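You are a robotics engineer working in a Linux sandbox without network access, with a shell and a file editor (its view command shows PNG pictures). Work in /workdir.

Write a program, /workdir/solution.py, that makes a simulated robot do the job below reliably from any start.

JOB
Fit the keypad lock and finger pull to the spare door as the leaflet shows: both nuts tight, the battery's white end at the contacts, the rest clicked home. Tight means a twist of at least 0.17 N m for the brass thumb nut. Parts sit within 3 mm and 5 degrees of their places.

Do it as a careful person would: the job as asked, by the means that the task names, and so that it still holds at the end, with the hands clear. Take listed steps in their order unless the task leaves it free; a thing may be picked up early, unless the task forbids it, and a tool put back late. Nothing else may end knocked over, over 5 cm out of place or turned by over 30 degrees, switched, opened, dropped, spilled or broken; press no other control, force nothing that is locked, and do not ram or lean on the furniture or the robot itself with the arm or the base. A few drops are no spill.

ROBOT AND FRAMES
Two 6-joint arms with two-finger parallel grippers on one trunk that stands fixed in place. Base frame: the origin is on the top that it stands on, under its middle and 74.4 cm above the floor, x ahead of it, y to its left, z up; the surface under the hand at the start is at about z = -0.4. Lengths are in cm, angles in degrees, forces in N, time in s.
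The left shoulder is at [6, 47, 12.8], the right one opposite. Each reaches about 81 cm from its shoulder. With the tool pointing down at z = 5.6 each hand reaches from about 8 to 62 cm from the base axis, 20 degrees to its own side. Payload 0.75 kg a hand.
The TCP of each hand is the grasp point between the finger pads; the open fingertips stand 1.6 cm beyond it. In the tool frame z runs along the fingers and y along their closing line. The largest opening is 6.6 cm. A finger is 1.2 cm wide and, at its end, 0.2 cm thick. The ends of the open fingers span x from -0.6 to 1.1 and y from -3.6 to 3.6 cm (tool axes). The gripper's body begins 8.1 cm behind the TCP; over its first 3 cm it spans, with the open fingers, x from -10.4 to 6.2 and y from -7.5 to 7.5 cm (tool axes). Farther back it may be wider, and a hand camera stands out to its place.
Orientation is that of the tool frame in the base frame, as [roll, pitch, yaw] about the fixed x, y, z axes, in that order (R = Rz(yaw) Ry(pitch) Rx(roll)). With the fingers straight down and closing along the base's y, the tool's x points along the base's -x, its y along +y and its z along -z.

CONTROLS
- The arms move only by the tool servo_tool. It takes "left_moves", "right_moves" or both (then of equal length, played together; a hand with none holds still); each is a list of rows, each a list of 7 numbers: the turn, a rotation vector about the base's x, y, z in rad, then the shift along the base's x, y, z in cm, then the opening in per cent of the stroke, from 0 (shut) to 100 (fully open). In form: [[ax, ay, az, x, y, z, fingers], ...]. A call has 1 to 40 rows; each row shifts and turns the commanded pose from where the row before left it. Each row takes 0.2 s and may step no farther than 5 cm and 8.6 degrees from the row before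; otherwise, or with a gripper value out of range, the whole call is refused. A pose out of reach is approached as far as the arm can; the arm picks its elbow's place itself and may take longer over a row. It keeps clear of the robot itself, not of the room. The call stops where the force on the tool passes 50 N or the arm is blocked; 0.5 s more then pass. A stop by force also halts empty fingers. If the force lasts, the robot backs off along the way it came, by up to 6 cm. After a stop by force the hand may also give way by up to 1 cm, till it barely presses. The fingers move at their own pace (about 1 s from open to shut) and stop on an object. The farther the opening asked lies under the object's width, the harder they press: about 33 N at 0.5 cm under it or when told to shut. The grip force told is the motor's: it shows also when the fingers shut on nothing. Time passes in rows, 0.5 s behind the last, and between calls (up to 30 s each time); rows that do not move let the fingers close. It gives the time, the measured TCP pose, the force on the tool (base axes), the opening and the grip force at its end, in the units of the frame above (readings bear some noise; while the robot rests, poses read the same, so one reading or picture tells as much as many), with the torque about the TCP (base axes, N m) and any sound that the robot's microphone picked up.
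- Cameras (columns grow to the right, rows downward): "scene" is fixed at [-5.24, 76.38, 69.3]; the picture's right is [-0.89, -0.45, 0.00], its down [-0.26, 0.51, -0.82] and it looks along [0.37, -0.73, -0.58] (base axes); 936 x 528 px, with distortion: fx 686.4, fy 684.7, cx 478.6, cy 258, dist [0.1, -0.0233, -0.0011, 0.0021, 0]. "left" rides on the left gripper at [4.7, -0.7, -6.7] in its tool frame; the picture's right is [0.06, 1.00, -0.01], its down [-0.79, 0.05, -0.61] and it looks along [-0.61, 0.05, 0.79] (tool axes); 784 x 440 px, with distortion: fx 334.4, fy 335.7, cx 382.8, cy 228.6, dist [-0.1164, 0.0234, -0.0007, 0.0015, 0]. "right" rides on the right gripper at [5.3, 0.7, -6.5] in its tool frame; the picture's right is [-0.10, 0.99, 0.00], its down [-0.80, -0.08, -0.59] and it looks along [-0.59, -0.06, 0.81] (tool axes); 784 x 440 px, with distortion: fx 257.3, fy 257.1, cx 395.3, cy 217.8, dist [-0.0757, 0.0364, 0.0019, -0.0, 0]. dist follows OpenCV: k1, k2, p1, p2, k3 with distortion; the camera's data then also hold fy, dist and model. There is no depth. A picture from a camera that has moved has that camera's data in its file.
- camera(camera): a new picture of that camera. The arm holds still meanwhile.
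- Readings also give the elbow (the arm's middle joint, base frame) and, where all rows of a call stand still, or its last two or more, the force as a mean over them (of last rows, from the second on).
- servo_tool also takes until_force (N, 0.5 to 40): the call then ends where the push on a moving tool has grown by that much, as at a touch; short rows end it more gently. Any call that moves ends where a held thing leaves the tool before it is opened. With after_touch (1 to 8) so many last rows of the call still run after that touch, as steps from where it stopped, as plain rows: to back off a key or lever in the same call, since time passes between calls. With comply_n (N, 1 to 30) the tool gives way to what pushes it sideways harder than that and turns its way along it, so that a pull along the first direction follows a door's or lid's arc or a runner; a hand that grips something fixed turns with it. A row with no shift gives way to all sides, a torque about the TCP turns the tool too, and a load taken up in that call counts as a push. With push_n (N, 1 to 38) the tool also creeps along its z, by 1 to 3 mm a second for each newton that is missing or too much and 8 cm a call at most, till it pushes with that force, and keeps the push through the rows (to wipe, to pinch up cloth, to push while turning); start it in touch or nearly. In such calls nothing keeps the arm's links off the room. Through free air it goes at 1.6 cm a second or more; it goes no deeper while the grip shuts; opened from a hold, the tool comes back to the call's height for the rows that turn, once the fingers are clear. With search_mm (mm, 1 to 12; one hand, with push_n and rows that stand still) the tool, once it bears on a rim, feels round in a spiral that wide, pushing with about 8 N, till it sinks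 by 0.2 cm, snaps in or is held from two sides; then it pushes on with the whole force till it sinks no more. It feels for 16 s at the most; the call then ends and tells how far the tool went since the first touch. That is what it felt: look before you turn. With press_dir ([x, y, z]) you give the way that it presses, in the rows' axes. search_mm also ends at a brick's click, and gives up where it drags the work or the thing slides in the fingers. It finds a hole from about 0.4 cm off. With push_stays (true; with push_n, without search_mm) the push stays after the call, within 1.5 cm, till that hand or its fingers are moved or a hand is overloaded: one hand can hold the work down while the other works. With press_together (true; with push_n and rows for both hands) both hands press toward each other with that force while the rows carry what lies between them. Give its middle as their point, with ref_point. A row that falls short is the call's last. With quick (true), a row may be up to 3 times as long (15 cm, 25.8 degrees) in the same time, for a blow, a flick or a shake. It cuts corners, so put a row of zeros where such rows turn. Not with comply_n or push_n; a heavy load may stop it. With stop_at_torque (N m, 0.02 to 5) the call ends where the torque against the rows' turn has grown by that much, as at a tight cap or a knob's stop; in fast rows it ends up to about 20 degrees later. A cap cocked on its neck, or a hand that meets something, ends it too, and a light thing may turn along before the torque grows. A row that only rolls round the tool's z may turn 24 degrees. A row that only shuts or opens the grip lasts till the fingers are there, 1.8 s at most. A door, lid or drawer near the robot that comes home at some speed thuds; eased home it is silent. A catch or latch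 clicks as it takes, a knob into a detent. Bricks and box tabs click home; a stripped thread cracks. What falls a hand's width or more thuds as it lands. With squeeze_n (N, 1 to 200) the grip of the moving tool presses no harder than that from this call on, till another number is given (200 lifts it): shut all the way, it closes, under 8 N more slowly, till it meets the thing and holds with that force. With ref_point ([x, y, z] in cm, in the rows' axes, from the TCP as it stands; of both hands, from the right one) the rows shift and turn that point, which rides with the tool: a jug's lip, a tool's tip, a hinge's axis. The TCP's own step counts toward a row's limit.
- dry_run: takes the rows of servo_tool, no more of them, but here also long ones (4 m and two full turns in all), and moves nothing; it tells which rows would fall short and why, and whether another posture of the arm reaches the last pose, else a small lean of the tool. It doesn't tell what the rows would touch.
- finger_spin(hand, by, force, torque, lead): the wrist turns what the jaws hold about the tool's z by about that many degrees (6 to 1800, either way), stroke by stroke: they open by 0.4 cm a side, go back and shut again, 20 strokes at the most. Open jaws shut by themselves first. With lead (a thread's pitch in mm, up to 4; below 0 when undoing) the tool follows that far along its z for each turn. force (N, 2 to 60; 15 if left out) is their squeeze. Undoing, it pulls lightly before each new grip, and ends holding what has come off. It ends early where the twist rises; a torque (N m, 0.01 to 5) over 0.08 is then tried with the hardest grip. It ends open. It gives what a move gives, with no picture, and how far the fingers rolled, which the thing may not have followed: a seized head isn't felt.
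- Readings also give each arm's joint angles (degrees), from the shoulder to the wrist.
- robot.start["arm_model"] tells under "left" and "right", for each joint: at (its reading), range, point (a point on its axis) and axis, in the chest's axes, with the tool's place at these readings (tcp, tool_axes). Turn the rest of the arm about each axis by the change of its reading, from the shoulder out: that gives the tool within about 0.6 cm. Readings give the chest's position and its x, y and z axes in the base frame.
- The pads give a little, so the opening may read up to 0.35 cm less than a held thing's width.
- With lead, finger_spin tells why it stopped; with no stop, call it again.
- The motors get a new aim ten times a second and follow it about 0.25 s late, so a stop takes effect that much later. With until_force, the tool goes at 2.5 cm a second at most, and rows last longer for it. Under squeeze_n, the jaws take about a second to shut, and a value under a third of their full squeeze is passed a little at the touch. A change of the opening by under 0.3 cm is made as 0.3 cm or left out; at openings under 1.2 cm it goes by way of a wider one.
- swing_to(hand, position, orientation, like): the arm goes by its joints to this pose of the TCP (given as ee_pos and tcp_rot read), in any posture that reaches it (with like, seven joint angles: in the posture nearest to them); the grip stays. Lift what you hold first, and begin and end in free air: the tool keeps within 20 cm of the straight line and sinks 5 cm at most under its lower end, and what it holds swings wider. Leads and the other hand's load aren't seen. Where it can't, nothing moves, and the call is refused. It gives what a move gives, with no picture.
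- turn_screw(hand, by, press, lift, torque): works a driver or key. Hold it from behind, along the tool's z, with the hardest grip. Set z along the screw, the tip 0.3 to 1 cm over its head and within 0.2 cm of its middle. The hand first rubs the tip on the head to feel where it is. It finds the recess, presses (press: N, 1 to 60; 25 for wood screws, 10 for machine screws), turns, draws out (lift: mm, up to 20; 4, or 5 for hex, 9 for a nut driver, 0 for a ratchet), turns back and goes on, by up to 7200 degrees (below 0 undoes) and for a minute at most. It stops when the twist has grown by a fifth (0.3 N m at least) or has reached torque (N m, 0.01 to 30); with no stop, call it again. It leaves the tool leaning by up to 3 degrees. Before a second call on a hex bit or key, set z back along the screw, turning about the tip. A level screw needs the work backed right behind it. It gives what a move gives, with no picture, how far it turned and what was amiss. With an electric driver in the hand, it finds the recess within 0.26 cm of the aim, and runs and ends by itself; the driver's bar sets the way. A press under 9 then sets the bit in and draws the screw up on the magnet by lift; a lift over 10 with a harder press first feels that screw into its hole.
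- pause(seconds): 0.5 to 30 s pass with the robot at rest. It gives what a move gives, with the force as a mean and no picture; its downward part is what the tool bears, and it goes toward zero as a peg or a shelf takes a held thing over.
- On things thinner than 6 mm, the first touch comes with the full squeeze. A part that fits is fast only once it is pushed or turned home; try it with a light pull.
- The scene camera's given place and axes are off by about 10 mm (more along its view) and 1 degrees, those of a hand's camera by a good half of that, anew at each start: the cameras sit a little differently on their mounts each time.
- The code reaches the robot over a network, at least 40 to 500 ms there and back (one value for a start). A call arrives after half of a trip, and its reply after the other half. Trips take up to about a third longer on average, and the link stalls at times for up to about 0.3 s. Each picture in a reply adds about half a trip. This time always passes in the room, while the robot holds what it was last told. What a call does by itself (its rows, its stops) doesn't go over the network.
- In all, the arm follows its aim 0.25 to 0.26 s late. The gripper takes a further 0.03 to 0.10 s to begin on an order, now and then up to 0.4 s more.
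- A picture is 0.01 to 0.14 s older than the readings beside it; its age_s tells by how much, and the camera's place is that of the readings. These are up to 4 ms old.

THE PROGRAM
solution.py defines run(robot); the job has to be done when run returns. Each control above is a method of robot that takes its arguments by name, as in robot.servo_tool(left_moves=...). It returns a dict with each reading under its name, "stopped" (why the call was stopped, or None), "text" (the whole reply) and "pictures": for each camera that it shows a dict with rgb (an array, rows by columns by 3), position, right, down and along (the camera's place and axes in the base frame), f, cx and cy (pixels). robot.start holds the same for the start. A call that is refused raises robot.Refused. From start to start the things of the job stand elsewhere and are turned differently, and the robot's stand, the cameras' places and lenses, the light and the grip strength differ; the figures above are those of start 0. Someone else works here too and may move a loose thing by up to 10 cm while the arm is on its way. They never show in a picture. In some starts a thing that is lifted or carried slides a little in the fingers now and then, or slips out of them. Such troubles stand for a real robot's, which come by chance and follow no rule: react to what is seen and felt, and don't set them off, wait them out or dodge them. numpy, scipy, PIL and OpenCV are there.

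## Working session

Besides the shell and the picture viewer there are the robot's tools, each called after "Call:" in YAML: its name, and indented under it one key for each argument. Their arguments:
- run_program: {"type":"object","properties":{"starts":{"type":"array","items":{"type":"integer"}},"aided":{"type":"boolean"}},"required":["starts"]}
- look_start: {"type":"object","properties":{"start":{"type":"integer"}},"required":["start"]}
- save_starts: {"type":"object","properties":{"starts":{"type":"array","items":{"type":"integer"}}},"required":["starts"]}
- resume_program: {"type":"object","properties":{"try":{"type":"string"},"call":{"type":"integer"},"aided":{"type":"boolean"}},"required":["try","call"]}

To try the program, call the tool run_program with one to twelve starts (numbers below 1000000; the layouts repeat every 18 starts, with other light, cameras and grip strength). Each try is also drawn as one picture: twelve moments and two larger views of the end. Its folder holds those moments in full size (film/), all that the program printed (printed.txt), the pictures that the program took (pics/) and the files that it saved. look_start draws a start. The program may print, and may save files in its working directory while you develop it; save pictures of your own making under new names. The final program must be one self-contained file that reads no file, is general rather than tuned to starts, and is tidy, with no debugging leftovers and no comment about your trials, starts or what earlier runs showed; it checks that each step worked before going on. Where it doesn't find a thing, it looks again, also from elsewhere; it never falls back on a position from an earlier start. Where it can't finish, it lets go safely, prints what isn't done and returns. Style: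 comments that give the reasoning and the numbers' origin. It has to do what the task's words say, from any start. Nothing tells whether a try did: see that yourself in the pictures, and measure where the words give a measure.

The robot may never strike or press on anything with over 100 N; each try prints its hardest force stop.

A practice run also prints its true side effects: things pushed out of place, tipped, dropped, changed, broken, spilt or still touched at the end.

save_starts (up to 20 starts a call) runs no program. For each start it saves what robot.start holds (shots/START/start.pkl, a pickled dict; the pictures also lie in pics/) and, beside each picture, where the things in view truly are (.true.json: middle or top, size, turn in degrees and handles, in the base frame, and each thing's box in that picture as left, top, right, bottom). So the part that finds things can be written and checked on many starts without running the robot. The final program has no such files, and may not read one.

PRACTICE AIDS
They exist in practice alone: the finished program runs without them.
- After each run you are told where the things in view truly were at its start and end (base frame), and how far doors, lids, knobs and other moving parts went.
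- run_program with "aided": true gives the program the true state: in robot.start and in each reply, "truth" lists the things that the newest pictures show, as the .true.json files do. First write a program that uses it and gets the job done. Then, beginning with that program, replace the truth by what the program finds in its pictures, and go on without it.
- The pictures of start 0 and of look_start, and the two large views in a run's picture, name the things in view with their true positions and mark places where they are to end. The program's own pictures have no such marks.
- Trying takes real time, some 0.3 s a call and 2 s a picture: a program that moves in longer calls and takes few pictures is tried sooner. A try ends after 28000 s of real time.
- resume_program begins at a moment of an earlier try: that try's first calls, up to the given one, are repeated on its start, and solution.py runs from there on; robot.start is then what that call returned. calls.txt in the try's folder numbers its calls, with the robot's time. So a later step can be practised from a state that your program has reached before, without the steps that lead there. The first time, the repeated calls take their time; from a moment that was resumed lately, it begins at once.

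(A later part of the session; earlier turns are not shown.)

```bash
cd /workdir && cat src/c_vision.py src/d_world.py
```

```text
# ------------------------------------------------------------------------------------------
# Pictures: seeking a shape by the directions of its edges, and fitting it to a part of a pixel.
# ------------------------------------------------------------------------------------------

FAINT = 0.008  # the least edge, as a share of the picture's middle brightness for each pixel


class View:
    """One picture of a hand's camera, with the arm's readings at that moment."""

    def __init__(self, hand, picture, joints, width, holding=()):
        self.hand, self.joints, self.width, self.lens = hand, joints, width, picture
        self.holding = holding  # (shape, its pose in the tool's frame), if any
        image = np.asarray(picture["rgb"], np.float32)
        # The upper part is mostly bench or door, both grey: it sets brightness and colour cast.
        self.image = image / np.maximum(np.median(image[:200:3, ::3], axis=(0, 1)), 30)
        self.clear = np.zeros(image.shape[:2], np.uint8)
        self.clear[4:-4, 4:-4] = 1

    def project(self, points):
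        lens = self.lens
        depth = np.maximum(points[..., 2], 0.1)
        x, y = points[..., 0] / depth, points[..., 1] / depth
        k1, k2, p1, p2, k3 = lens.get("dist", np.zeros(5))
        r = np.minimum(x * x + y * y, 5)
        gain = 1 + r * (k1 + r * (k2 + r * k3))
        u = (x * gain + 2 * p1 * x * y + p2 * (r + 2 * x * x)) * lens["f"] + lens["cx"]
        v = (y * gain + p1 * (r + 2 * y * y) + 2 * p2 * x * y) * lens.get("fy", lens["f"])
        return np.stack([u, v + lens["cy"]], -1)

    def blot(self, mask, corners):
        """Clears from the mask what a convex body covers (its corners in the camera's frame)."""
        points = np.vstack([(corners + share * (corners[:, None] - corners)).reshape(-1, 3)
                            for share in (0.25, 0.5)] + [corners])
        points = points[points[:, 2] > 0.5]
        if len(points):
            pixels = np.clip(self.project(points), -2e4, 2e4).astype(np.int32)
            cv2.fillConvexPoly(mask, cv2.convexHull(pixels), 0)
            cv2.polylines(mask, [cv2.convexHull(pixels)], True, 0, 5)

    def blot_fingers(self, mount):
        for side in (1, -1):
            corners = (FINGER + [0, self.width / 2, 0]) * [1, side, 1]
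            self.blot(self.clear, place(inv(mount), corners))

    def shows(self, pixels):
        columns, rows = np.clip(pixels, 0, np.array(self.clear.shape[::-1]) - 1).astype(int).T
        return self.clear[rows, columns] > 0

    def edge_offsets(self, pixels, normals, spans, shades, reach):
        """How far along each normal the picture's edge lies, and how strong it is."""
        steps = np.arange(-reach - 2, reach + 2.01, 0.5)
        grid = (pixels[:, None, None] + normals[:, None, None] * steps[:, None, None]
                + spans[:, None, None] * np.linspace(-0.4, 0.4, 5)[:, None])
        grid = grid.reshape(len(pixels), -1, 2).astype(np.float32)
        cuts = cv2.remap(self.image, grid, None, cv2.INTER_CUBIC, borderMode=cv2.BORDER_REPLICATE)
        cuts = cuts.reshape(len(pixels), len(steps), 5, 3).mean(2)
        fall = -2 * gaussian_filter1d(cuts, 1.5, axis=1, order=1, mode="nearest")
        fall = np.where((shades == ANY)[:, None], norm(fall) / np.sqrt(3),
                        np.einsum("ndc,nc->nd", fall, SHADES[shades]))
        peak = (fall >= np.roll(fall, 1, 1)) & (fall >= np.roll(fall, -1, 1)) & (abs(steps) <= reach)
        best = np.clip(np.argmax(peak * fall / (1 + (steps / reach)**2), 1), 1, len(steps) - 2)
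        each = np.arange(len(pixels))
        before, top, after = fall[each, best - 1], fall[each, best], fall[each, best + 1]
        offsets = steps[best] + 0.25 * (before - after) / np.minimum(before - 2 * top + after, -1e-9)
        strengths = top * peak[each, best]
        return np.where(strengths > FAINT, offsets, 0), np.where(strengths > FAINT, strengths, 0)

    def equations(self, T, rows, reach):
        """Weighted rows [slope to T's twist, offset] of the edges in view, and which agree."""
        stretch = np.cumsum(rows[:, 11]).astype(int)
        shown = self.shows(self.project(place(T, rows[:, :3])))
        if not shown.any():
            return np.zeros((0, 7)), np.zeros(0, bool)
        rows, stretch = rows[shown], stretch[shown]
        points = place(T, rows[:, :3])
        pixels = self.project(points)
        slopes = np.stack([self.project(points + 0.01 * axis) - pixels for axis in T[:3, :3].T], 2)
        slopes /= 0.01
        tangents = np.einsum("nij,nj->ni", slopes, rows[:, 3:6])
        normals = unit(tangents[:, ::-1] * [1, -1])
        normals *= np.sign(np.einsum("ni,nij,nj->n", normals, slopes, rows[:, 6:9]))[:, None]
        offsets, strengths = self.edge_offsets(pixels, normals, tangents * rows[:, 10:11],
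                                               rows[:, 9].astype(int), reach)
        slopes = np.einsum("ni,nij->nj", normals, slopes)
        # Besides the grain of each edge (0.4 px), a whole stretch may be off together: by blur
        # (0.2 px) and by rounded edges and the error of the size (0.015 cm). So most of what a
        # stretch has in common is taken out, and its direction keeps the full weight.
        bias = np.hypot(0.2, 0.015 * norm(slopes))
        weights = np.minimum(1, strengths / (4 * FAINT)) / 0.4**2
        weights /= 1 + offsets**2 / (bias**2 + (reach / 4)**2)
        table = np.c_[np.cross(rows[:, :3], slopes), slopes, offsets]
        mates = (stretch[:, None] == stretch) * (weights + 1e-9)
        total = mates.sum(1)
        table -= mates @ table * ((1 - (1 + total * bias**2)**-0.5) / total)[:, None]
        table *= np.sqrt(weights)[:, None]
        return table, (strengths > 0) & (abs(offsets) < 0.3 + 2 * bias)


class Fit:
    """The pose, in the camera's frame, at which edges(view, pose) lie best on the pictures.

    doubt: how far each part of the twist may be from the start. Afterwards root @ twist - target
    is the misfit, in sigmas, that the pictures alone give a pose near it; share is the part of
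    the edges in view that agree, and count their number.
    """

    def __init__(self, views, edges, start, doubt, reaches):
        self.pose = start
        prior = np.diag(1 / np.asarray(doubt, float))
        for reach in reaches:
            tables, agree = zip(*[view.equations(self.pose, edges(view, self.pose), reach)
                                  for view in views])
            table = np.linalg.qr(np.vstack(tables + (np.zeros((7, 7)),)), mode="r")[:6]
            self.root = table[:, :6]
            pull_back = prior @ to_twist(inv(self.pose) @ start)
            step = np.linalg.lstsq(np.vstack([self.root, prior]), np.r_[table[:, 6], pull_back],
                                   rcond=None)[0]
            self.pose = self.pose @ from_twist(step)
            self.target = table[:, 6] - self.root @ step
        agree = np.concatenate(agree)
        self.count, self.share = int(agree.sum()), agree.sum() / max(len(agree), 1)


def find_mount(views, stated):
    """The camera's pose on the tool, from the fingers: its stated place may be 2 cm off."""
    steps = np.arange(-3, 3.1, 0.2)
    shifts = np.stack(np.meshgrid(steps, steps, steps), -1).reshape(-1, 1, 3)
    scores = -0.5 * len(views) * norm(shifts[:, 0])
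    for view in views:
        rows = finger_edges(view.width)[::2]
        grey = cv2.GaussianBlur(view.image.mean(2), (0, 0), 2)
        outward = unit(rows[:, 6:9]) * 0.2
        for sign in (1, -1):
            points = place(inv(stated), rows[:, :3] + sign * outward) - shifts @ stated[:3, :3]
            shade = cv2.remap(grey, view.project(points).astype(np.float32), None, cv2.INTER_LINEAR,
                              borderMode=cv2.BORDER_REPLICATE)
            scores = scores + sign * np.minimum(shade, 1).sum(1)
    start = inv(at(*shifts[scores.argmax(), 0]) @ stated)
    return Fit(views, lambda view, _: finger_edges(view.width), start, [0.4 * DEG] * 3 + [0.5] * 3,
               (16, 12, 12, 8, 8, 4, 3, 2, 2))


class PlanView:
    """A picture laid out on a level plane, with how strongly each cell is an edge of each kind."""
    WAYS = 16

    def __init__(self, view, mask, camera, height, low, high, cell):
        self.eye, self.height, self.low, self.cell = camera[:3, 3], height, low, cell
        x, y = np.mgrid[low[0]:high[0]:cell, low[1]:high[1]:cell].astype(np.float32)
        points = place(inv(camera).astype(np.float32), np.stack([x, y, 0 * x + height], -1))
        pixels = view.project(points).astype(np.float32)
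        blur = max(0.6, 0.5 * cell * view.lens["f"] / max(self.eye[2] - height, 5))
        image = cv2.remap(cv2.GaussianBlur(view.image, (0, 0), blur), pixels, None, cv2.INTER_LINEAR)
        self.shown = cv2.erode(cv2.remap(mask, pixels, None, cv2.INTER_NEAREST), None)
        self.slopes = [cv2.Sobel(image, -1, 0, 1) / -8, cv2.Sobel(image, -1, 1, 0) / -8]
        self.falls, self.maps = {}, {}

    def response(self, shade, way):
        if shade not in self.falls:
            x, y = (slope @ SHADES[LIGHT if shade == ANY else shade] for slope in self.slopes)
            size = np.hypot(x, y) + 1e-6
            self.falls[shade] = x / size, y / size, size / (size + (0.02 if shade == ANY else 0.04))
        if (shade, way) not in self.maps:
            x, y, strength = self.falls[shade]
            angle = way * 2 * np.pi / self.WAYS
            along = x * float(np.cos(angle)) + y * float(np.sin(angle))
            along = abs(along) if shade == ANY else np.maximum(along, 0)
            sharp = along * along * along * strength
            # A cell's leeway; and what cannot be seen counts a little more than bare bench.
            self.maps[shade, way] = np.where(self.shown, 0.3 * sharp + 0.7 * cv2.dilate(sharp, None),
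                                             np.float32(0.15))
        return self.maps[shade, way]

    def match(self, shape, T, cells):
        """The best score of the shape within so many cells of the pose T, and the pose there."""
        rows = shape.edges(place(inv(T), self.eye))
        rows = rows[::1 + len(rows) // 90]
        rays = [place(T, rows[:, :3] + 0.01 * step) - self.eye
                for step in (0, rows[:, 3:6], rows[:, 6:9])]
        points, ahead, out = (self.eye[:2] + ray[:, :2] * (self.height - self.eye[2]) / ray[:, 2:]
                              for ray in rays)
        normals = (ahead - points)[:, ::-1] * [1, -1]
        normals *= np.sign((normals * (out - points)).sum(1))[:, None]
        ways = np.round(np.arctan2(normals[:, 1], normals[:, 0]) * self.WAYS / (2 * np.pi))
        corners = np.round((points - self.low) / self.cell).astype(int) - cells
        size = 2 * cells + 1
        total = np.zeros((size, size), np.float32)
        for (i, j), shade, way in zip(corners.tolist(), rows[:, 9].astype(int).tolist(),
                                      (ways.astype(int) % self.WAYS).tolist()):
            window = self.response(shade, way)[max(i, 0):i + size, max(j, 0):j + size]
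            if window.shape == total.shape:
                total += window
        best = np.array(np.unravel_index(total.argmax(), total.shape))
        return total.max() / len(rows), at(*(best - cells) * self.cell) @ T


def seek(view, mask, camera, shape, centre, radius, spread=np.pi):
    """Likely (score, pose) of a shape round a level pose, the best first."""
    size = max(norm(polygon).max() for polygon, _, _ in shape.solids)
    margin = radius + size + 4
    plan = PlanView(view, mask, camera, centre[2, 3] + shape.face, centre[:2, 3] - margin,
                    centre[:2, 3] + margin, shape.cell)
    spread = min(spread, shape.period / 2)
    turns = int(2 * spread * size / (3 * shape.cell)) + 1
    yaws = ((np.arange(turns) + 0.5) / turns * 2 - 1) * spread
    # A thing looks the same only while it is seen from much the same side: so go tile by tile.
    tiles = int(np.ceil(radius / (0.2 * (camera[2, 3] - centre[2, 3]))))
    middles = ((np.arange(tiles) + 0.5) / tiles * 2 - 1) * radius
    cells = int(radius / tiles / shape.cell) + 1
    found = []
    for T in (at(x, y) @ centre for x in middles for y in middles):
        i, j = ((T[:2, 3] - plan.low) / shape.cell).astype(int)
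        steep = norm(T[:2, 3] - camera[:2, 3]) < 2 * (camera[2, 3] - centre[2, 3])
        if steep and plan.shown[i - cells:i + cells, j - cells:j + cells].any():
            found += [plan.match(shape, T @ at(yaw=yaw), cells) for yaw in yaws]
    return sorted(found, key=lambda item: -item[0])


# ------------------------------------------------------------------------------------------
# The world. The hands are not where the motors read them, by up to 6 degrees. But the error
# repeats: it is that of arms whose links are each set a little askew. So one least-squares fit
# to all pictures so far finds those errors together with the places of the things.
# ------------------------------------------------------------------------------------------

LINK_DOUBT = np.array([[0.5 * DEG] * 3 + [0.2] * 3] * 6 + [[0.3 * DEG] * 3 + [0.1] * 3])
LINK_DOUBT[range(1, 7), (2, 1, 1, 0, 1, 2)] = 3 * DEG  # about each joint's own axis
LINK_DOUBT = LINK_DOUBT.ravel()
VIEW_DOUBT = np.array([0.05 * DEG] * 3 + [0.015] * 3)  # what such a model leaves unexplained
COARSE_TO_FINE = (8, 6, 4, 3, 2, 2)


class Spot:
    """Where a shape stands: x, y, z and yaw on a parent spot, and how far each may be off."""

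    def __init__(self, shape, parent, guess, doubt):
        self.shape, self.parent = shape, parent
        self.guess, self.doubt = np.array(guess, float), np.array(doubt, float)
        self.value = self.guess.copy()

    @property
    def pose(self):
        return self.parent.pose @ at(*self.value) if self.parent else at(*self.value)


class World:
    def __init__(self):
        self.mounts = {}
        self.errors = {hand: np.zeros(42) for hand in SIDE}
        self.bench = Spot(None, None, [0, 0, -0.4, 0], [1e-3, 1e-3, 1, 1e-5])
        self.door = None
        self.spots = [self.bench]  # all that ever were, for their pictures still tell of the arms
        self.present = []
        self.sightings = []
        self.covariance = np.diag(self.doubts()**2)

    def doubts(self):
        return np.concatenate([LINK_DOUBT, LINK_DOUBT] + [spot.doubt for spot in self.spots])

    def add(self, shape, parent, T, doubt=(2, 2, 0.02, 0.5)):
        local = inv(parent.pose) @ T
        doubt = [*doubt[:3], doubt[3] if shape.period else 1e-4]
        spot = Spot(shape, parent, [*local[:3, 3], yaw_of(local)], doubt)
        self.spots.append(spot)
        self.present.append(spot)
        self.covariance = block_diag(self.covariance, np.diag(spot.doubt**2))
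        return spot

    def remove(self, spot):
        self.present = [other for other in self.present if other is not spot]

    def frames(self, hand, q):
        """The true frames of the arm's foot and six links; the last is the tool's."""
        side = SIDE[hand]
        links = [at(*SHOULDER[hand]), at(yaw=-side * q[0]), pose(rot([0, q[1], 0]), 0),
                 pose(rot([0, q[2] - np.pi / 2, 0]), UPPER_ARM),
                 pose(rot([-side * q[3], 0, 0]), [FOREARM, 0, 0]), pose(rot([0, q[4], 0]), 0),
                 pose(rot([-side * q[5], 0, 0]) @ FLANGE_TO_TOOL, [HAND, 0, 0])]
        errors = self.errors[hand].reshape(7, 6)
        return list(accumulate((link @ from_twist(e) for link, e in zip(links, errors)), np.matmul))

    def tool(self, hand, q):
        return self.frames(hand, q)[-1]

    def camera(self, view):
        return self.tool(view.hand, view.joints) @ self.mounts[view.hand]

    def joints(self, hand, tool):
        """The joint readings at which the tool is truly at this pose; None if out of reach."""
        nominal = tool
        for _ in range(2):
            q = inverse(hand, nominal)
            if q is None:
                return None
            nominal = tool @ inv(self.tool(hand, q)) @ nominal
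        for _ in range(4):
            miss = to_twist(inv(self.tool(hand, q)) @ tool)
            q = q + np.clip(np.linalg.lstsq(jacobian(hand, q), miss, rcond=1e-4)[0], -0.2, 0.2)
        return q if norm(miss[3:]) < 0.1 and all(q > JOINT_LOW) and all(q < JOINT_HIGH) else None

    def slopes(self, hand, frames, spot):
        """How the spot's pose, as that hand's camera sees it, changes with all the unknowns."""
        out = np.zeros((6, len(self.covariance)))
        back = inv(spot.pose)
        first = 0 if hand == "left" else 42
        out[:, first:first + 42] = -np.hstack([adjoint(back @ frame) for frame in frames])
        while spot:
            first = 84 + 4 * self.spots.index(spot)
            out[:, first:first + 4] = adjoint(
                back @ spot.pose @ at(yaw=-spot.value[3]))[:, [3, 4, 5, 2]]
            spot = spot.parent
        return out

    def solve(self, latest, rounds=2, robust=True):
        """Fits everything; pictures from postures like that of the latest view count most."""
        for _ in range(rounds):
            offsets = np.concatenate([self.errors["left"], self.errors["right"]]
                                     + [spot.value - spot.guess for spot in self.spots])
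            normal, slope = np.diag(self.doubts()**-2), offsets / self.doubts()**2
            known = {}
            for hand, joints, spot, fit in self.sightings:
                if id(joints) not in known:
                    known[id(joints)] = self.frames(hand, joints)
                frames = known[id(joints)]
                in_tool = inv(frames[-1]) @ spot.pose
                misfit = fit.root @ to_twist(inv(self.mounts[hand] @ fit.pose) @ in_tool) - fit.target
                unlike = min(norm(joints - latest.joints), 1) if hand == latest.hand else 1
                blur = fit.root @ adjoint(inv(in_tool)) * VIEW_DOUBT * (1 + 3 * unlike)
                weight = np.linalg.inv(np.eye(6) + blur @ blur.T)
                if robust:  # a false sighting must not drag the rest along
                    weight /= 1 + misfit @ weight @ misfit / 16
                rows = fit.root @ self.slopes(hand, frames, spot)
                used = np.flatnonzero(rows.any(0))
                rows = rows[:, used]
                normal[np.ix_(used, used)] += rows.T @ weight @ rows
                slope[used] += rows.T @ weight @ misfit
            self.covariance = np.linalg.inv(normal)
            step = self.covariance @ slope
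            self.errors["left"] -= step[:42]
            self.errors["right"] -= step[42:84]
            for spot, change in zip(self.spots, step[84:].reshape(-1, 4)):
                spot.value -= change

    def fit(self, view, shape, T, doubt, reaches=COARSE_TO_FINE, own=None):
        """Fits a shape that is expected at T, leaving out the edges that other things hide."""
        camera = self.camera(view)
        others = [(spot.shape, spot.pose) for spot in self.present if spot is not own]
        others += [(held, camera @ inv(self.mounts[view.hand]) @ grip)
                   for held, grip in view.holding if held is not own]

        def edges(_, seen):
            eye = inv(seen)[:3, 3]
            rows = shape.edges(eye)
            for other, where in others:
                shift = inv(where) @ T
                # What a thing stands on or in touches its edges and must not count as hiding them.
                margin = -0.1 if other is DOOR or shift[2, 3] > 0.3 else 0.12
                rows = rows[~hidden(place(shift, rows[:, :3]), place(shift, eye), other.solids, margin)]
            return rows

        turns = [1, 1, 1 if shape.period else 1e-4, 1, 1, 1]
        fit = Fit([view], edges, inv(camera) @ T, np.multiply(doubt, turns), reaches)
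        fit.root = fit.root * turns
        return fit

    def sight(self, view, spot, T=None, reaches=COARSE_TO_FINE):
        """Fits a spot's shape in a view, with as much freedom as there is doubt about it."""
        slopes = self.slopes(view.hand, self.frames(view.hand, view.joints), spot)
        doubt = np.sqrt(np.diag(slopes @ self.covariance @ slopes.T)) + 5 * VIEW_DOUBT
        return self.fit(view, spot.shape, spot.pose if T is None else T, doubt, reaches, spot)

    def record(self, view, spot, fit):
        self.sightings.append((view.hand, view.joints, spot, fit))

    def seek(self, view, shape, centre, radius, spread=np.pi, ignore=()):
        """Likely poses of a shape, looking past the fingers and the things already known."""
        camera, mask = self.camera(view), view.clear.copy()
        for spot in self.present:
            for polygon, low, high in spot.shape.solids:
                if spot not in ignore and spot.pose[2, 3] + high > centre[2, 3] + 0.5:
                    heights = (high,) if spot is self.door else (low, high)
                    corners = [[*xy, z] for xy in polygon[::1 + len(polygon) // 9] for z in heights]
                    view.blot(mask, place(inv(camera) @ spot.pose, corners))
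        return seek(view, mask, camera, shape, centre, radius, spread)

    def find_door(self, views):
        """Finds the door, and by it the arms' errors. True if both hands have seen it well."""
        ahead = self.bench.pose @ at(34, 0, Door.HEIGHT)  # where both arms can work
        wide = (16, 12, 12) + COARSE_TO_FINE
        best = {}
        for view in views:
            for _, T in self.seek(view, DOOR, ahead, 16, 30 * DEG)[:1]:
                fit = self.fit(view, DOOR, T, [4 * DEG] * 3 + [2] * 3, wide)
                merit = fit.count * fit.share**4
                if fit.share > 0.8 and merit > best.get(view.hand, [35])[0]:
                    best[view.hand] = merit, view, T, fit
        if len(best) < 2:
            return False
        self.door = self.add(DOOR, self.bench, best["left"][2], (5, 5, 0.05, 0.3))
        for _, view, _, fit in best.values():
            self.record(view, self.door, fit)
        self.solve(view, 4, robust=False)
        for hand, (_, first, _, _) in best.items():
            rest = [view for view in views if view.hand == hand and view is not first]
            for view in sorted(rest, key=lambda view: norm(view.joints - first.joints)):
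                fit = self.sight(view, self.door, reaches=wide)
                if fit.share > 0.75 and fit.count > 30:
                    self.record(view, self.door, fit)
                    self.solve(view, robust=False)
        return True

    def candidates(self, shape, views, centre, radius, ignore=()):
        """(support, pose) of the places where the views agree on a shape, the best first."""
        found = [self.seek(view, shape, centre, radius, ignore=ignore)[:40] for view in views]
        found = [each for each in found if each]
        if not found:
            return []
        poses = [T for each in found for _, T in each]
        places = np.array([[*T[:2, 3], yaw_of(T)] for T in poses])
        support = np.array([0.01 * score for each in found for score, _ in each])
        for each in found:
            apart = places[:, None] - [[*T[:2, 3], yaw_of(T)] for _, T in each]
            turn = wrap(apart[..., 2], shape.period) if shape.period else 0
            alike = np.exp(-(norm(apart[..., :2]) / 1.2)**2 - (turn / 0.6)**2)
            support += (alike * [max(score - 0.25, 0)**2 for score, _ in each]).max(1)
        out = []
        for i in np.argsort(-support):
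            if all(norm(places[i, :2] - T[:2, 3]) > 1.2 for _, T in out):
                out.append((np.sqrt(support[i]), poses[i]))
        return out
```

```bash
cd /workdir && cat src/f_plan.py dev/hook.py dev/build.py dev/ed.py dev/lib.py dev/e4.py dev/ov.py
```

```text
# ------------------------------------------------------------------------------------------
# Planning: where there is room for the hand, and how a thing can be taken.
# ------------------------------------------------------------------------------------------

# The robot's own mast and the feet of its arms, in the base frame.
ROBOT_SOLIDS = [(disc(12.5, sides=12), -2, 6), (disc(9, sides=12), 6, 12), (disc(4.5, sides=12), 12, 90)]
for _y in (47, -47):
    ROBOT_SOLIDS += [(rect(30, 21, 1, _y), -2, 2), (disc(14, 6, _y, 12), 0, 18), (rect(16, 12, -8, _y), 0, 9)]
# The leaflet leans back behind the door; as a stair, in the door's frame.
LEAFLET_SOLIDS = [(rect(20, 66, 30 + 0.55 * z, 14), z - 4, z) for z in range(0, 28, 4)]
# One finger's cross-sections (z, least x, greatest x, thickness), and the corners of the body.
FINGER_SECTIONS = np.array([[-8, -3.3, 2.5, 4.2], [-4, -2.2, 2.0, 3.3], [-2.4, -1.6, 1.65, 2.1],
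                            [-0.9, -1.1, 1.35, 1.3], [TIP, -0.4, 0.95, 0.25]])
BODY_POINTS = np.array([[x, side * y, z] for side in (1, -1) for z in (-8.1, -11, -15)
                        for x, y in ((-10.4, 0), (-10.4, 3), (-7, 4), (-3.5, 5), (-3.5, 7.5), (0, 7.5),
                                     (3.5, 7.5), (5, 5), (6.5, 2.5), (6.5, 0))] + [[6.5, 0, -5]])


def hand_points(opening):
    z = np.r_[np.arange(TIP, -3, -0.4), np.arange(-3.5, -8, -1)]
    low, high, thick = (np.interp(z, FINGER_SECTIONS[:, 0], column) for column in FINGER_SECTIONS.T[1:])
    return np.vstack([np.c_[x, side * (opening / 2 + y), z] for side in (1, -1)
                      for x in (low, (low + high) / 2, high) for y in (thick, thick / 4)] + [BODY_POINTS])


@lru_cache
def shape_points(shape):
    return np.vstack([rim(polygon, z, ANY, 0.7)[:, :3] for polygon, low, high in shape.solids
                      for z in (low + 0.05, high - 0.05)]
                     + [np.c_[polygon, np.full(len(polygon), (low + high) / 2)]
                        for polygon, low, high in shape.solids if len(polygon) == 4])


class Room:
    """All that stands in the way, as convex bodies in the base frame."""

    def __init__(self, world, ignore=()):
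        groups = [(np.eye(4), ROBOT_SOLIDS)]
        groups += [(spot.pose, spot.shape.solids) for spot in world.present if spot not in ignore]
        if world.door:
            groups.append((world.door.pose, LEAFLET_SOLIDS))
        planes, self.firsts = [], []
        for T, solids in groups:
            for polygon, low, high in solids:
                normals = walls(polygon)[1]
                sides = np.c_[normals, 0 * normals[:, 0], -(polygon * normals).sum(1)]
                self.firsts.append(len(planes))
                planes += list(np.vstack([sides, [0, 0, 1, -high], [0, 0, -1, low]]) @ inv(T))
        self.planes = np.array(planes)

    def gap(self, points):
        """No more than the least distance from the points to any body; below 0 inside one."""
        beyond = self.planes[:, :3] @ points.T + self.planes[:, 3:]
        return np.maximum.reduceat(beyond, self.firsts).min()


class Grasp(NamedTuple):
    tool: np.ndarray  # the tool's pose in the thing's frame
    width: float  # the thing's width there
    opening: float  # of the fingers as they come down
    fits: bool  # whether the thing can be fitted in this grasp, or only moved
    cost: float


# Where a thing may be held: x, y, its width there, the fingertips' height, the tool's turns, and
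# a cost. From MOVE_ONLY on, the hold will not do to fit the thing. A width of nought is a hole
# that the shut fingers can drag it by.
ACROSS, ALONG, SQUARE, ROUND = (0, 180), (90, 270), (0, 90, 180, 270), tuple(range(0, 360, 15))
MOVE_ONLY = 3
HOLDS = {
    PULL: [(0, 0, 3.2, 1.1, ACROSS, 0)] + [(0, y, 0.68, 1.0, ACROSS, 3) for y in (-1.24, 1.24)]
          + [(x, 0, 3.2, 0.9, ACROSS, 3 + abs(x) / 2) for x in (-2, 2, -4, 4)]
          + [(x, 0, 0.77, 1.2, ALONG, 6) for x in (-4.7, 4.7)],
    PLATE: [(Plate.SPINDLE_X, 0, 0.69, 2.4, turns, cost) for turns, cost in ((ALONG, 0), (ACROSS, 1))]
           + [(x, 0, 5.6, 0.1, ACROSS, 4 + abs(x) / 2) for x in (0, -4, 4, -7, 7)],
    NUT: [(0, 0, 2.5, 0.45, ROUND, 0)],
    BATTERY: [(-0.2, 0, 2.6, 0.7, ACROSS, 0), (-0.2, 0, 4.6, 0.4, ALONG, 4)]
             + [(x, 0, 2.6, 0.4, ACROSS, 3 + abs(x)) for x in (-1.1, 0.7, -1.8, 1.5)],
    COVER: [(0, 0, 5.6, 1.2, ACROSS, 0), (-3.45, 0, 0, 2.3, ROUND[::3], 13)]
           + [(x, 0, 5.6, 1.2, ACROSS, 5 + abs(x) / 3) for x in (-3, 3, -7, 7)],
    KNOB: [(0, 0, 3.1, 0.9, ROUND[::3], 0)],
    KEY: [(0, 0, 0.6, 2.1, ACROSS, 0)],
    STAND: [(0, 0, 4.4, 0.4, SQUARE, MOVE_ONLY)],
}
PAD_X = 0.15  # the pads' middle lies a little to this side of the tool's axis


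@lru_cache
def grasps(shape):
    """All grasps, the plainest first. Leaning the tool lengthens its reach and clears edges."""
    out = []
    for x, y, width, tips, turns, cost in HOLDS[shape]:
        for turn, lean, spare in product(turns, (0, 12, -12, 24, -24, 36, 48), (1.6, 0.9)):
            if width or lean == 0:
                # The pivot is 0.6 cm up the pads; the lower corner of the tip keeps its height.
                tilt = pose(rot([0, -lean * DEG, 0]), 0) @ DOWN @ at(-PAD_X, 0, 0.6 - TIP)
                lowest = place(tilt, [[-0.15, 0, TIP], [0.9, 0, TIP]])[:, 2].min()
                out.append(Grasp(at(x, y, tips - lowest, turn * DEG) @ tilt, width,
                                 min(width + spare, STROKE) if width else 0,
                                 cost < MOVE_ONLY and abs(lean) <= (0 if shape is NUT else 24),
                                 cost + abs(lean) / 8 + (spare < 1)))
    return sorted(out, key=lambda grasp: grasp.cost)


def strain(hand, tool):
    """How awkward a pose is for an arm; infinite where there is no room for a run-up to it."""
    q = inverse(hand, tool)
    spare = np.array([5, 8, 16, 60, 125, 8]) * DEG  # also keeps elbow and wrist from stretching
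    if q is None or any(q < JOINT_LOW + spare) or any(q > JOINT_HIGH - 6 * DEG):
        return np.inf
    return (q[5] / 2)**2 + q[3]**2 + max(0, 40 - q[2] / DEG) / 8


def way_out(room, shape, T, hand, elbow_room):
    """The shortest slide after which a thing can be lifted, with so much room on all sides.

    hand: the points of the hand that holds it. None if there is no such slide.
    """
    points = place(T, shape_points(shape))
    grown = points + np.c_[unit(points[:, :2] - T[:2, 3]) * 0.3, 0 * points[:, 0]]
    sides = [side * elbow_room * T[:3, 1] for side in (-1, 1)]
    column = np.vstack([grown + lift * UP + side for lift in (0.6, 1.8, 3) for side in sides])
    if room.gap(column) > 0.2:
        return np.zeros(3)
    ways = [np.array([np.cos(angle), np.sin(angle), 0]) for angle in np.arange(24) * 15 * DEG]
    sliding = np.vstack([points[points[:, 2] < T[2, 3] + 1.9], points[points[:, 2] > T[2, 3] + 2.4], hand])
    least = min(room.gap(sliding) - 0.03, 0.25)
    for distance in np.arange(1, 16.0):
        ways = [way for way in ways if room.gap(sliding + distance * way) > least]
        gaps = [room.gap(column + distance * way) for way in ways]
        if ways and max(gaps) > 0.7:
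            return distance * ways[np.argmax(gaps)]
    return None


import pickle as _pk, time as _tm, traceback as _tb
np.set_printoptions(precision=2,suppress=True,linewidth=200)
class _D: n=0; t=0; log=[]; views=[]; truth={}; job=None; states=[]
def LOG(*a):
    open('log.txt','a').write(f'[{_D.n} {_D.t:.0f}s] '+' '.join(('%.2f'%x if isinstance(x,float) else str(x)) for x in a)+'\n')
def VIEW(v):
    v.n=_D.n; _D.views.append(dict(n=_D.n,hand=v.hand,joints=v.joints,width=v.width,holding=[(type(s).__name__,g) for s,g in v.holding],lens={k:x for k,x in v.lens.items() if k!='rgb'},truth=_D.now))
    if _D.job is not None and v.hand in _D.job.world.mounts:
        w=_D.job.world; _D.views[-1].update(camera=w.camera(v),mount=w.mounts[v.hand],present=[(type(s.shape).__name__,s.pose) for s in w.present])
def TRUTH(shape,T):
    l=_D.truth.get(shape.name.split()[-1])
    if not l: return ''
    t=min(l,key=lambda t:norm(np.array(t['centre'][:2])-T[:2,3]))
    return f"truth-est {np.r_[t['centre'][:2],t['foot_top_z'][0]]-T[:3,3]} yaw {wrap((t['yaw']+90)*DEG-yaw_of(T),shape.period or 1e-4)/DEG:.1f} tilt {t['tilt']}"
def TW(T):
    t=to_twist(T); return f'{t[3:]} r{(t[:3]/DEG).round(1)}'
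class _R:
    def __init__(s,r): s._r=r; s.start=r.start; s.Refused=r.Refused; s._k=set(r.start)|{'taken'}
    def __getattr__(s,n):
        def f(**a):
            _D.n+=1; r=getattr(s._r,n)(**a); _D.t=r.get('t',_D.t); _D.now=r.get('truth',[])
            o={}
            for t in _D.now: o.setdefault(t['name'].split()[-1],[]).append(t)
            _D.truth.update(o)
            _D.log.append((_D.n,n,a,{k:v for k,v in r.items() if k not in('pictures',)}))
            x=[l for l in r['text'].split('\n') if l and not l.startswith(('t:','left_','right_','chest ','taken','stops so far')) and 'allow a turn' not in l]
            if x and n!='camera' and 'every row' not in x[0]: LOG('      >',n,{k:v for k,v in a.items() if 'moves' not in k},' | '.join(x)[:400])
            return r
        return f
_run=run
def run(robot):
    try: _run(_R(robot))
    except Exception: LOG(_tb.format_exc()); raise
    finally: LOG('cpu',_tm.process_time()); _pk.dump(dict(log=_D.log,views=_D.views),open('dev.pkl','wb'))
import glob,sys,re
s=''.join(open(f).read().rstrip('\n')+'\n\n\n' for f in sorted(glob.glob('/workdir/src/[a-z]_*.py')))
if len(sys.argv)>1 and sys.argv[1]=='final':
    s='\n'.join(l for l in s.split('\n') if not l.endswith('# dev')).rstrip('\n')+'\n'
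else:
    for f in sys.argv[1:]: s+=open(f).read()+'\n'
    s+=open('/workdir/dev/hook.py').read()
open('/workdir/solution.py','w').write(s); compile(s,'solution.py','exec')
def sub(f,*pairs):
    f='/workdir/src/'+f; s=open(f).read()
    for a,b in zip(pairs[::2],pairs[1::2]):
        assert s.count(a)==1,(f,s.count(a),a); s=s.replace(a,b)
    open(f,'w').write(s)
def between(f,a,b,new):
    f='/workdir/src/'+f; s=open(f).read(); assert s.count(a)==1,(f,s.count(a),a); i=s.index(a); j=s.index(b,i+1) if b else len(s)
    open(f,'w').write(s[:i]+new+s[j:])
import glob,pickle,time,sys
for f in sorted(glob.glob('/workdir/src/[a-z]_*.py')): exec(compile(open(f).read(),f,'exec'))
np.set_printoptions(precision=2,suppress=True,linewidth=190)
def rd(d,h): return pose(Rotation.from_euler('xyz',d[h+'_tcp_rot'],degrees=True).as_matrix(),d[h+'_ee_pos'])
def mkview(p,d,h,name=''):
    T=rd(d,h); v=View(h,p,inverse(h,T),d[h+'_gripper_width']); U,_,W=np.linalg.svd(np.array([p['right'],p['down'],p['along']]).T)
    v.stated=inv(T)@pose(U@W,p['position']); v.name=name; v.tool=T; return v
def tru(l):
    o={}
    for t in l: o.setdefault(t['name'].split()[-1],[]).append(at(*t['centre'][:2],t['foot_top_z'][0],(t['yaw']+90)*DEG))
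    return o
def load(run):
    log=pickle.load(open(run+'/log.pkl','rb')); fs=sorted(glob.glob(run+'/pics/*.png'))[3:]; out=[]; last=log[0][2]; k=0
    for n,a,d,c in log:
        if 't' in d: last=d
        if n=='camera':
            h=a['camera']; f=fs[k]; k+=1; assert h in f
            if h=='scene': continue
            v=mkview({**d['pictures'][h],'rgb':cv2.imread(f)[:,:,::-1]},last,h,f.split('/')[-1][:-4]); v.truth=tru(d.get('truth',[])); out.append(v)
    return out
def draw(v,T,rows,im=None,col=(0,255,0)):
    im=v.lens['rgb'][:,:,::-1].copy() if im is None else im
    for p in np.clip(v.project(place(T,rows[:,:3])),-1e4,1e4).round().astype(int): cv2.circle(im,tuple(p.tolist()),0,col,-1)
    return im
def crop(v,T,rows,size=300,txt=''):
    u=v.project(place(T,rows[:,:3])); ok=v.shows(u); w=u[ok] if ok.any() else np.array([[0,0],[783,439]]); c=(w.min(0)+w.max(0))/2; s=-size/((w.max(0)-w.min(0)).max()+24)
    im=cv2.warpAffine(v.lens['rgb'][:,:,::-1].copy(),np.array([[s,0,size/2-s*c[0]],[0,s,size/2-s*c[1]]]),(size,size),flags=2)
    ag=np.zeros(len(u),bool); ag[ok]=v.equations(T,rows,2)[1]
    for p,o,a in zip(u,ok,ag): cv2.circle(im,tuple(np.clip(((p-c)*s+size/2).round(),-1e4,1e4).astype(int).tolist()),1,(0,255,0) if a else (0,0,255) if o else (255,0,255),-1)
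    cv2.putText(im,txt,(2,12),0,.45,(0,255,255)); return im
def sheet(L,cols,out='dev/m.jpg'):
    L=list(L)
    while len(L)%cols: L.append(L[0]*0)
    cv2.imwrite(out,np.vstack([np.hstack(L[i:i+cols]) for i in range(0,len(L),cols)]))
SHN={type(s).__name__:s for s in (DOOR,PULL,PLATE,NUT,BATTERY,COVER,KNOB,KEY,STAND)}
def loadd(run,only=None):
    D=pickle.load(open(f'/workdir/runs/{run}/dev.pkl','rb')); out=[]
    fs=sorted(glob.glob(f'/workdir/runs/{run}/pics/*.png'),key=lambda f:int(f.split('/')[-1].split('_')[0]))[3:]
    for d,f in zip(D['views'],fs):
        if only is not None and d['n'] not in only: continue
        im=cv2.imread(f)
        if im is None: continue
        v=View(d['hand'],{**d['lens'],'rgb':im[:,:,::-1]},d['joints'],d['width'],[(SHN[s],g) for s,g in d['holding']]); v.d=d; v.n=d['n']; v.truth=tru(d['truth']); out.append(v)
        if 'mount' in d: v.blot_fingers(d['mount'])
    return out,D['log']
def LOG(*a): print(*['%.2f'%x if isinstance(x,float) else x for x in a])
def TW(T):
    t=to_twist(T); return f'{t[3:]} r{(t[:3]/DEG).round(1)}'
def TRUTH(*a): return ''
def offline(run):
    A,log=loadd(run); W=World(); import json
    for h in SIDE:
        vs=[v for v in A if v.hand==h]; p=vs[0].lens; st=inv(forward(h,vs[0].joints)[0])@pose(np.column_stack([p['right'],p['down'],p['along']]),p['position'])
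        W.mounts[h]=inv(find_mount([v for v in vs if v.width>1.5][:4],st).pose)
        for v in vs: v.blot_fingers(W.mounts[h])
    W.find_door(A[:14]); return W,A
def run(robot):
    J=Job(robot); J.survey(); W=J.world; door=W.door
    J.fit(PULL, door, at(z=-1.55), 1.55, 0.08); plate=J.fit(PLATE, door, at(0, 7.4), 2.0, 0.06)
    for side in (-1,1):
        seat=at(side*6.62,7.4,1.0); a=J.fetch(NUT,door.pose@seat)
        seat=seat@at(yaw=-yaw_of(inv(a.grip)@DOWN)); off=lambda:inv(door.pose@seat)@a.tool@a.grip
        J.travel(a,at(z=4)@door.pose@seat@inv(a.grip)); J.look(a)
        for k in range(8):
            goal=at(z=1.3)@door.pose@seat
            a.settle(goal@inv(a.grip),lambda tool:miss(goal,[.08,.08,.25],1.5*DEG,tool@a.grip),5); LOG('hover',TW(off()))
            a.shift([0,0,.3-off()[2,3]],.2); LOG('peck',TW(off()),a.force)
            if off()[2,3]<.8: break
        a.relax(); tool0=a.tool; c=at(*a.grip[:2,3]); a.held=None; first=0
        def turn(t0,t1,dz=0,step=7,**o):
            R=a.reading; n=int(abs(t1-t0)/step)+1
            return a.send([at(z=dz*s)@R@c@at(yaw=(t1-t0)*DEG*s)@inv(c) for s in np.linspace(0,1,n+1)],**o)
        ang=lambda:yaw_of(inv(tool0)@a.tool)/DEG
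        def tr():
            t=min(_D.truth['nut'],key=lambda t:norm(np.array(t['centre'][:2])-a.tool[:2,3])); return t['foot_top_z'][0],t['yaw'],t['tilt']
        tq=lambda:round(float(np.dot(a.reply[a.hand+'_moment'],a.tool[:3,2])),2)
        a.view()
        for k in range(40):
            z0=off()[2,3]; st=turn(ang(),45,-.2,stop_at_torque=.15,squeeze_n=15); a.view()
            LOG('stroke',k,round(ang()),'off',off()[:3,3],'w',a.width,'tq',tq(),'Fz',a.force[2],tr())
            if st: break
            a.set_fingers(3.4); turn(ang(),-45,.2+(off()[2,3]-z0)*0); a.set_fingers(0)
        a.set_fingers(0,squeeze_n=200)
        for k in range(16):
            turn(0,.5); LOG('fine',round(ang(),1),tq(),tr())
            if abs(tq())>(.35 if side<0 else .6): break
        a.set_fingers(3.4); a.rise(a.tool[2,3]+5); a.view(); LOG('end',tr(),_D.truth['plate'])
# usage: ov.py run Shape n1 n2 ... : crops with the model's edges (as believed / refitted with -f)
exec(open('dev/lib.py').read())
run,sh=sys.argv[1],SHN[sys.argv[2]]; fit='-f' in sys.argv; raw='-r' in sys.argv; ns=[int(x) for x in sys.argv[3:] if x[0]!='-']
V,_=loadd(run,ns); L=[]
for v in V:
    c=[inv(v.d['mount'])@g for s,g in v.holding if s is sh] or [inv(v.d['camera'])@T for s,T in v.d['present'] if SHN[s] is sh]
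    T=min(c,key=lambda T:norm(T[:3,3])); txt=str(v.n)
    if fit:
        f=Fit([v],lambda _,s:sh.edges(inv(s)[:3,3]),T,[.02,.02,.05,.4,.4,.2],(12,)+COARSE_TO_FINE); T=f.pose; txt+=f' {f.count} {f.share:.2f}'
    rows=sh.edges(inv(T)[:3,3]); L.append(crop(v,T,rows,380,txt))
sheet(L,min(4,len(L)))
```

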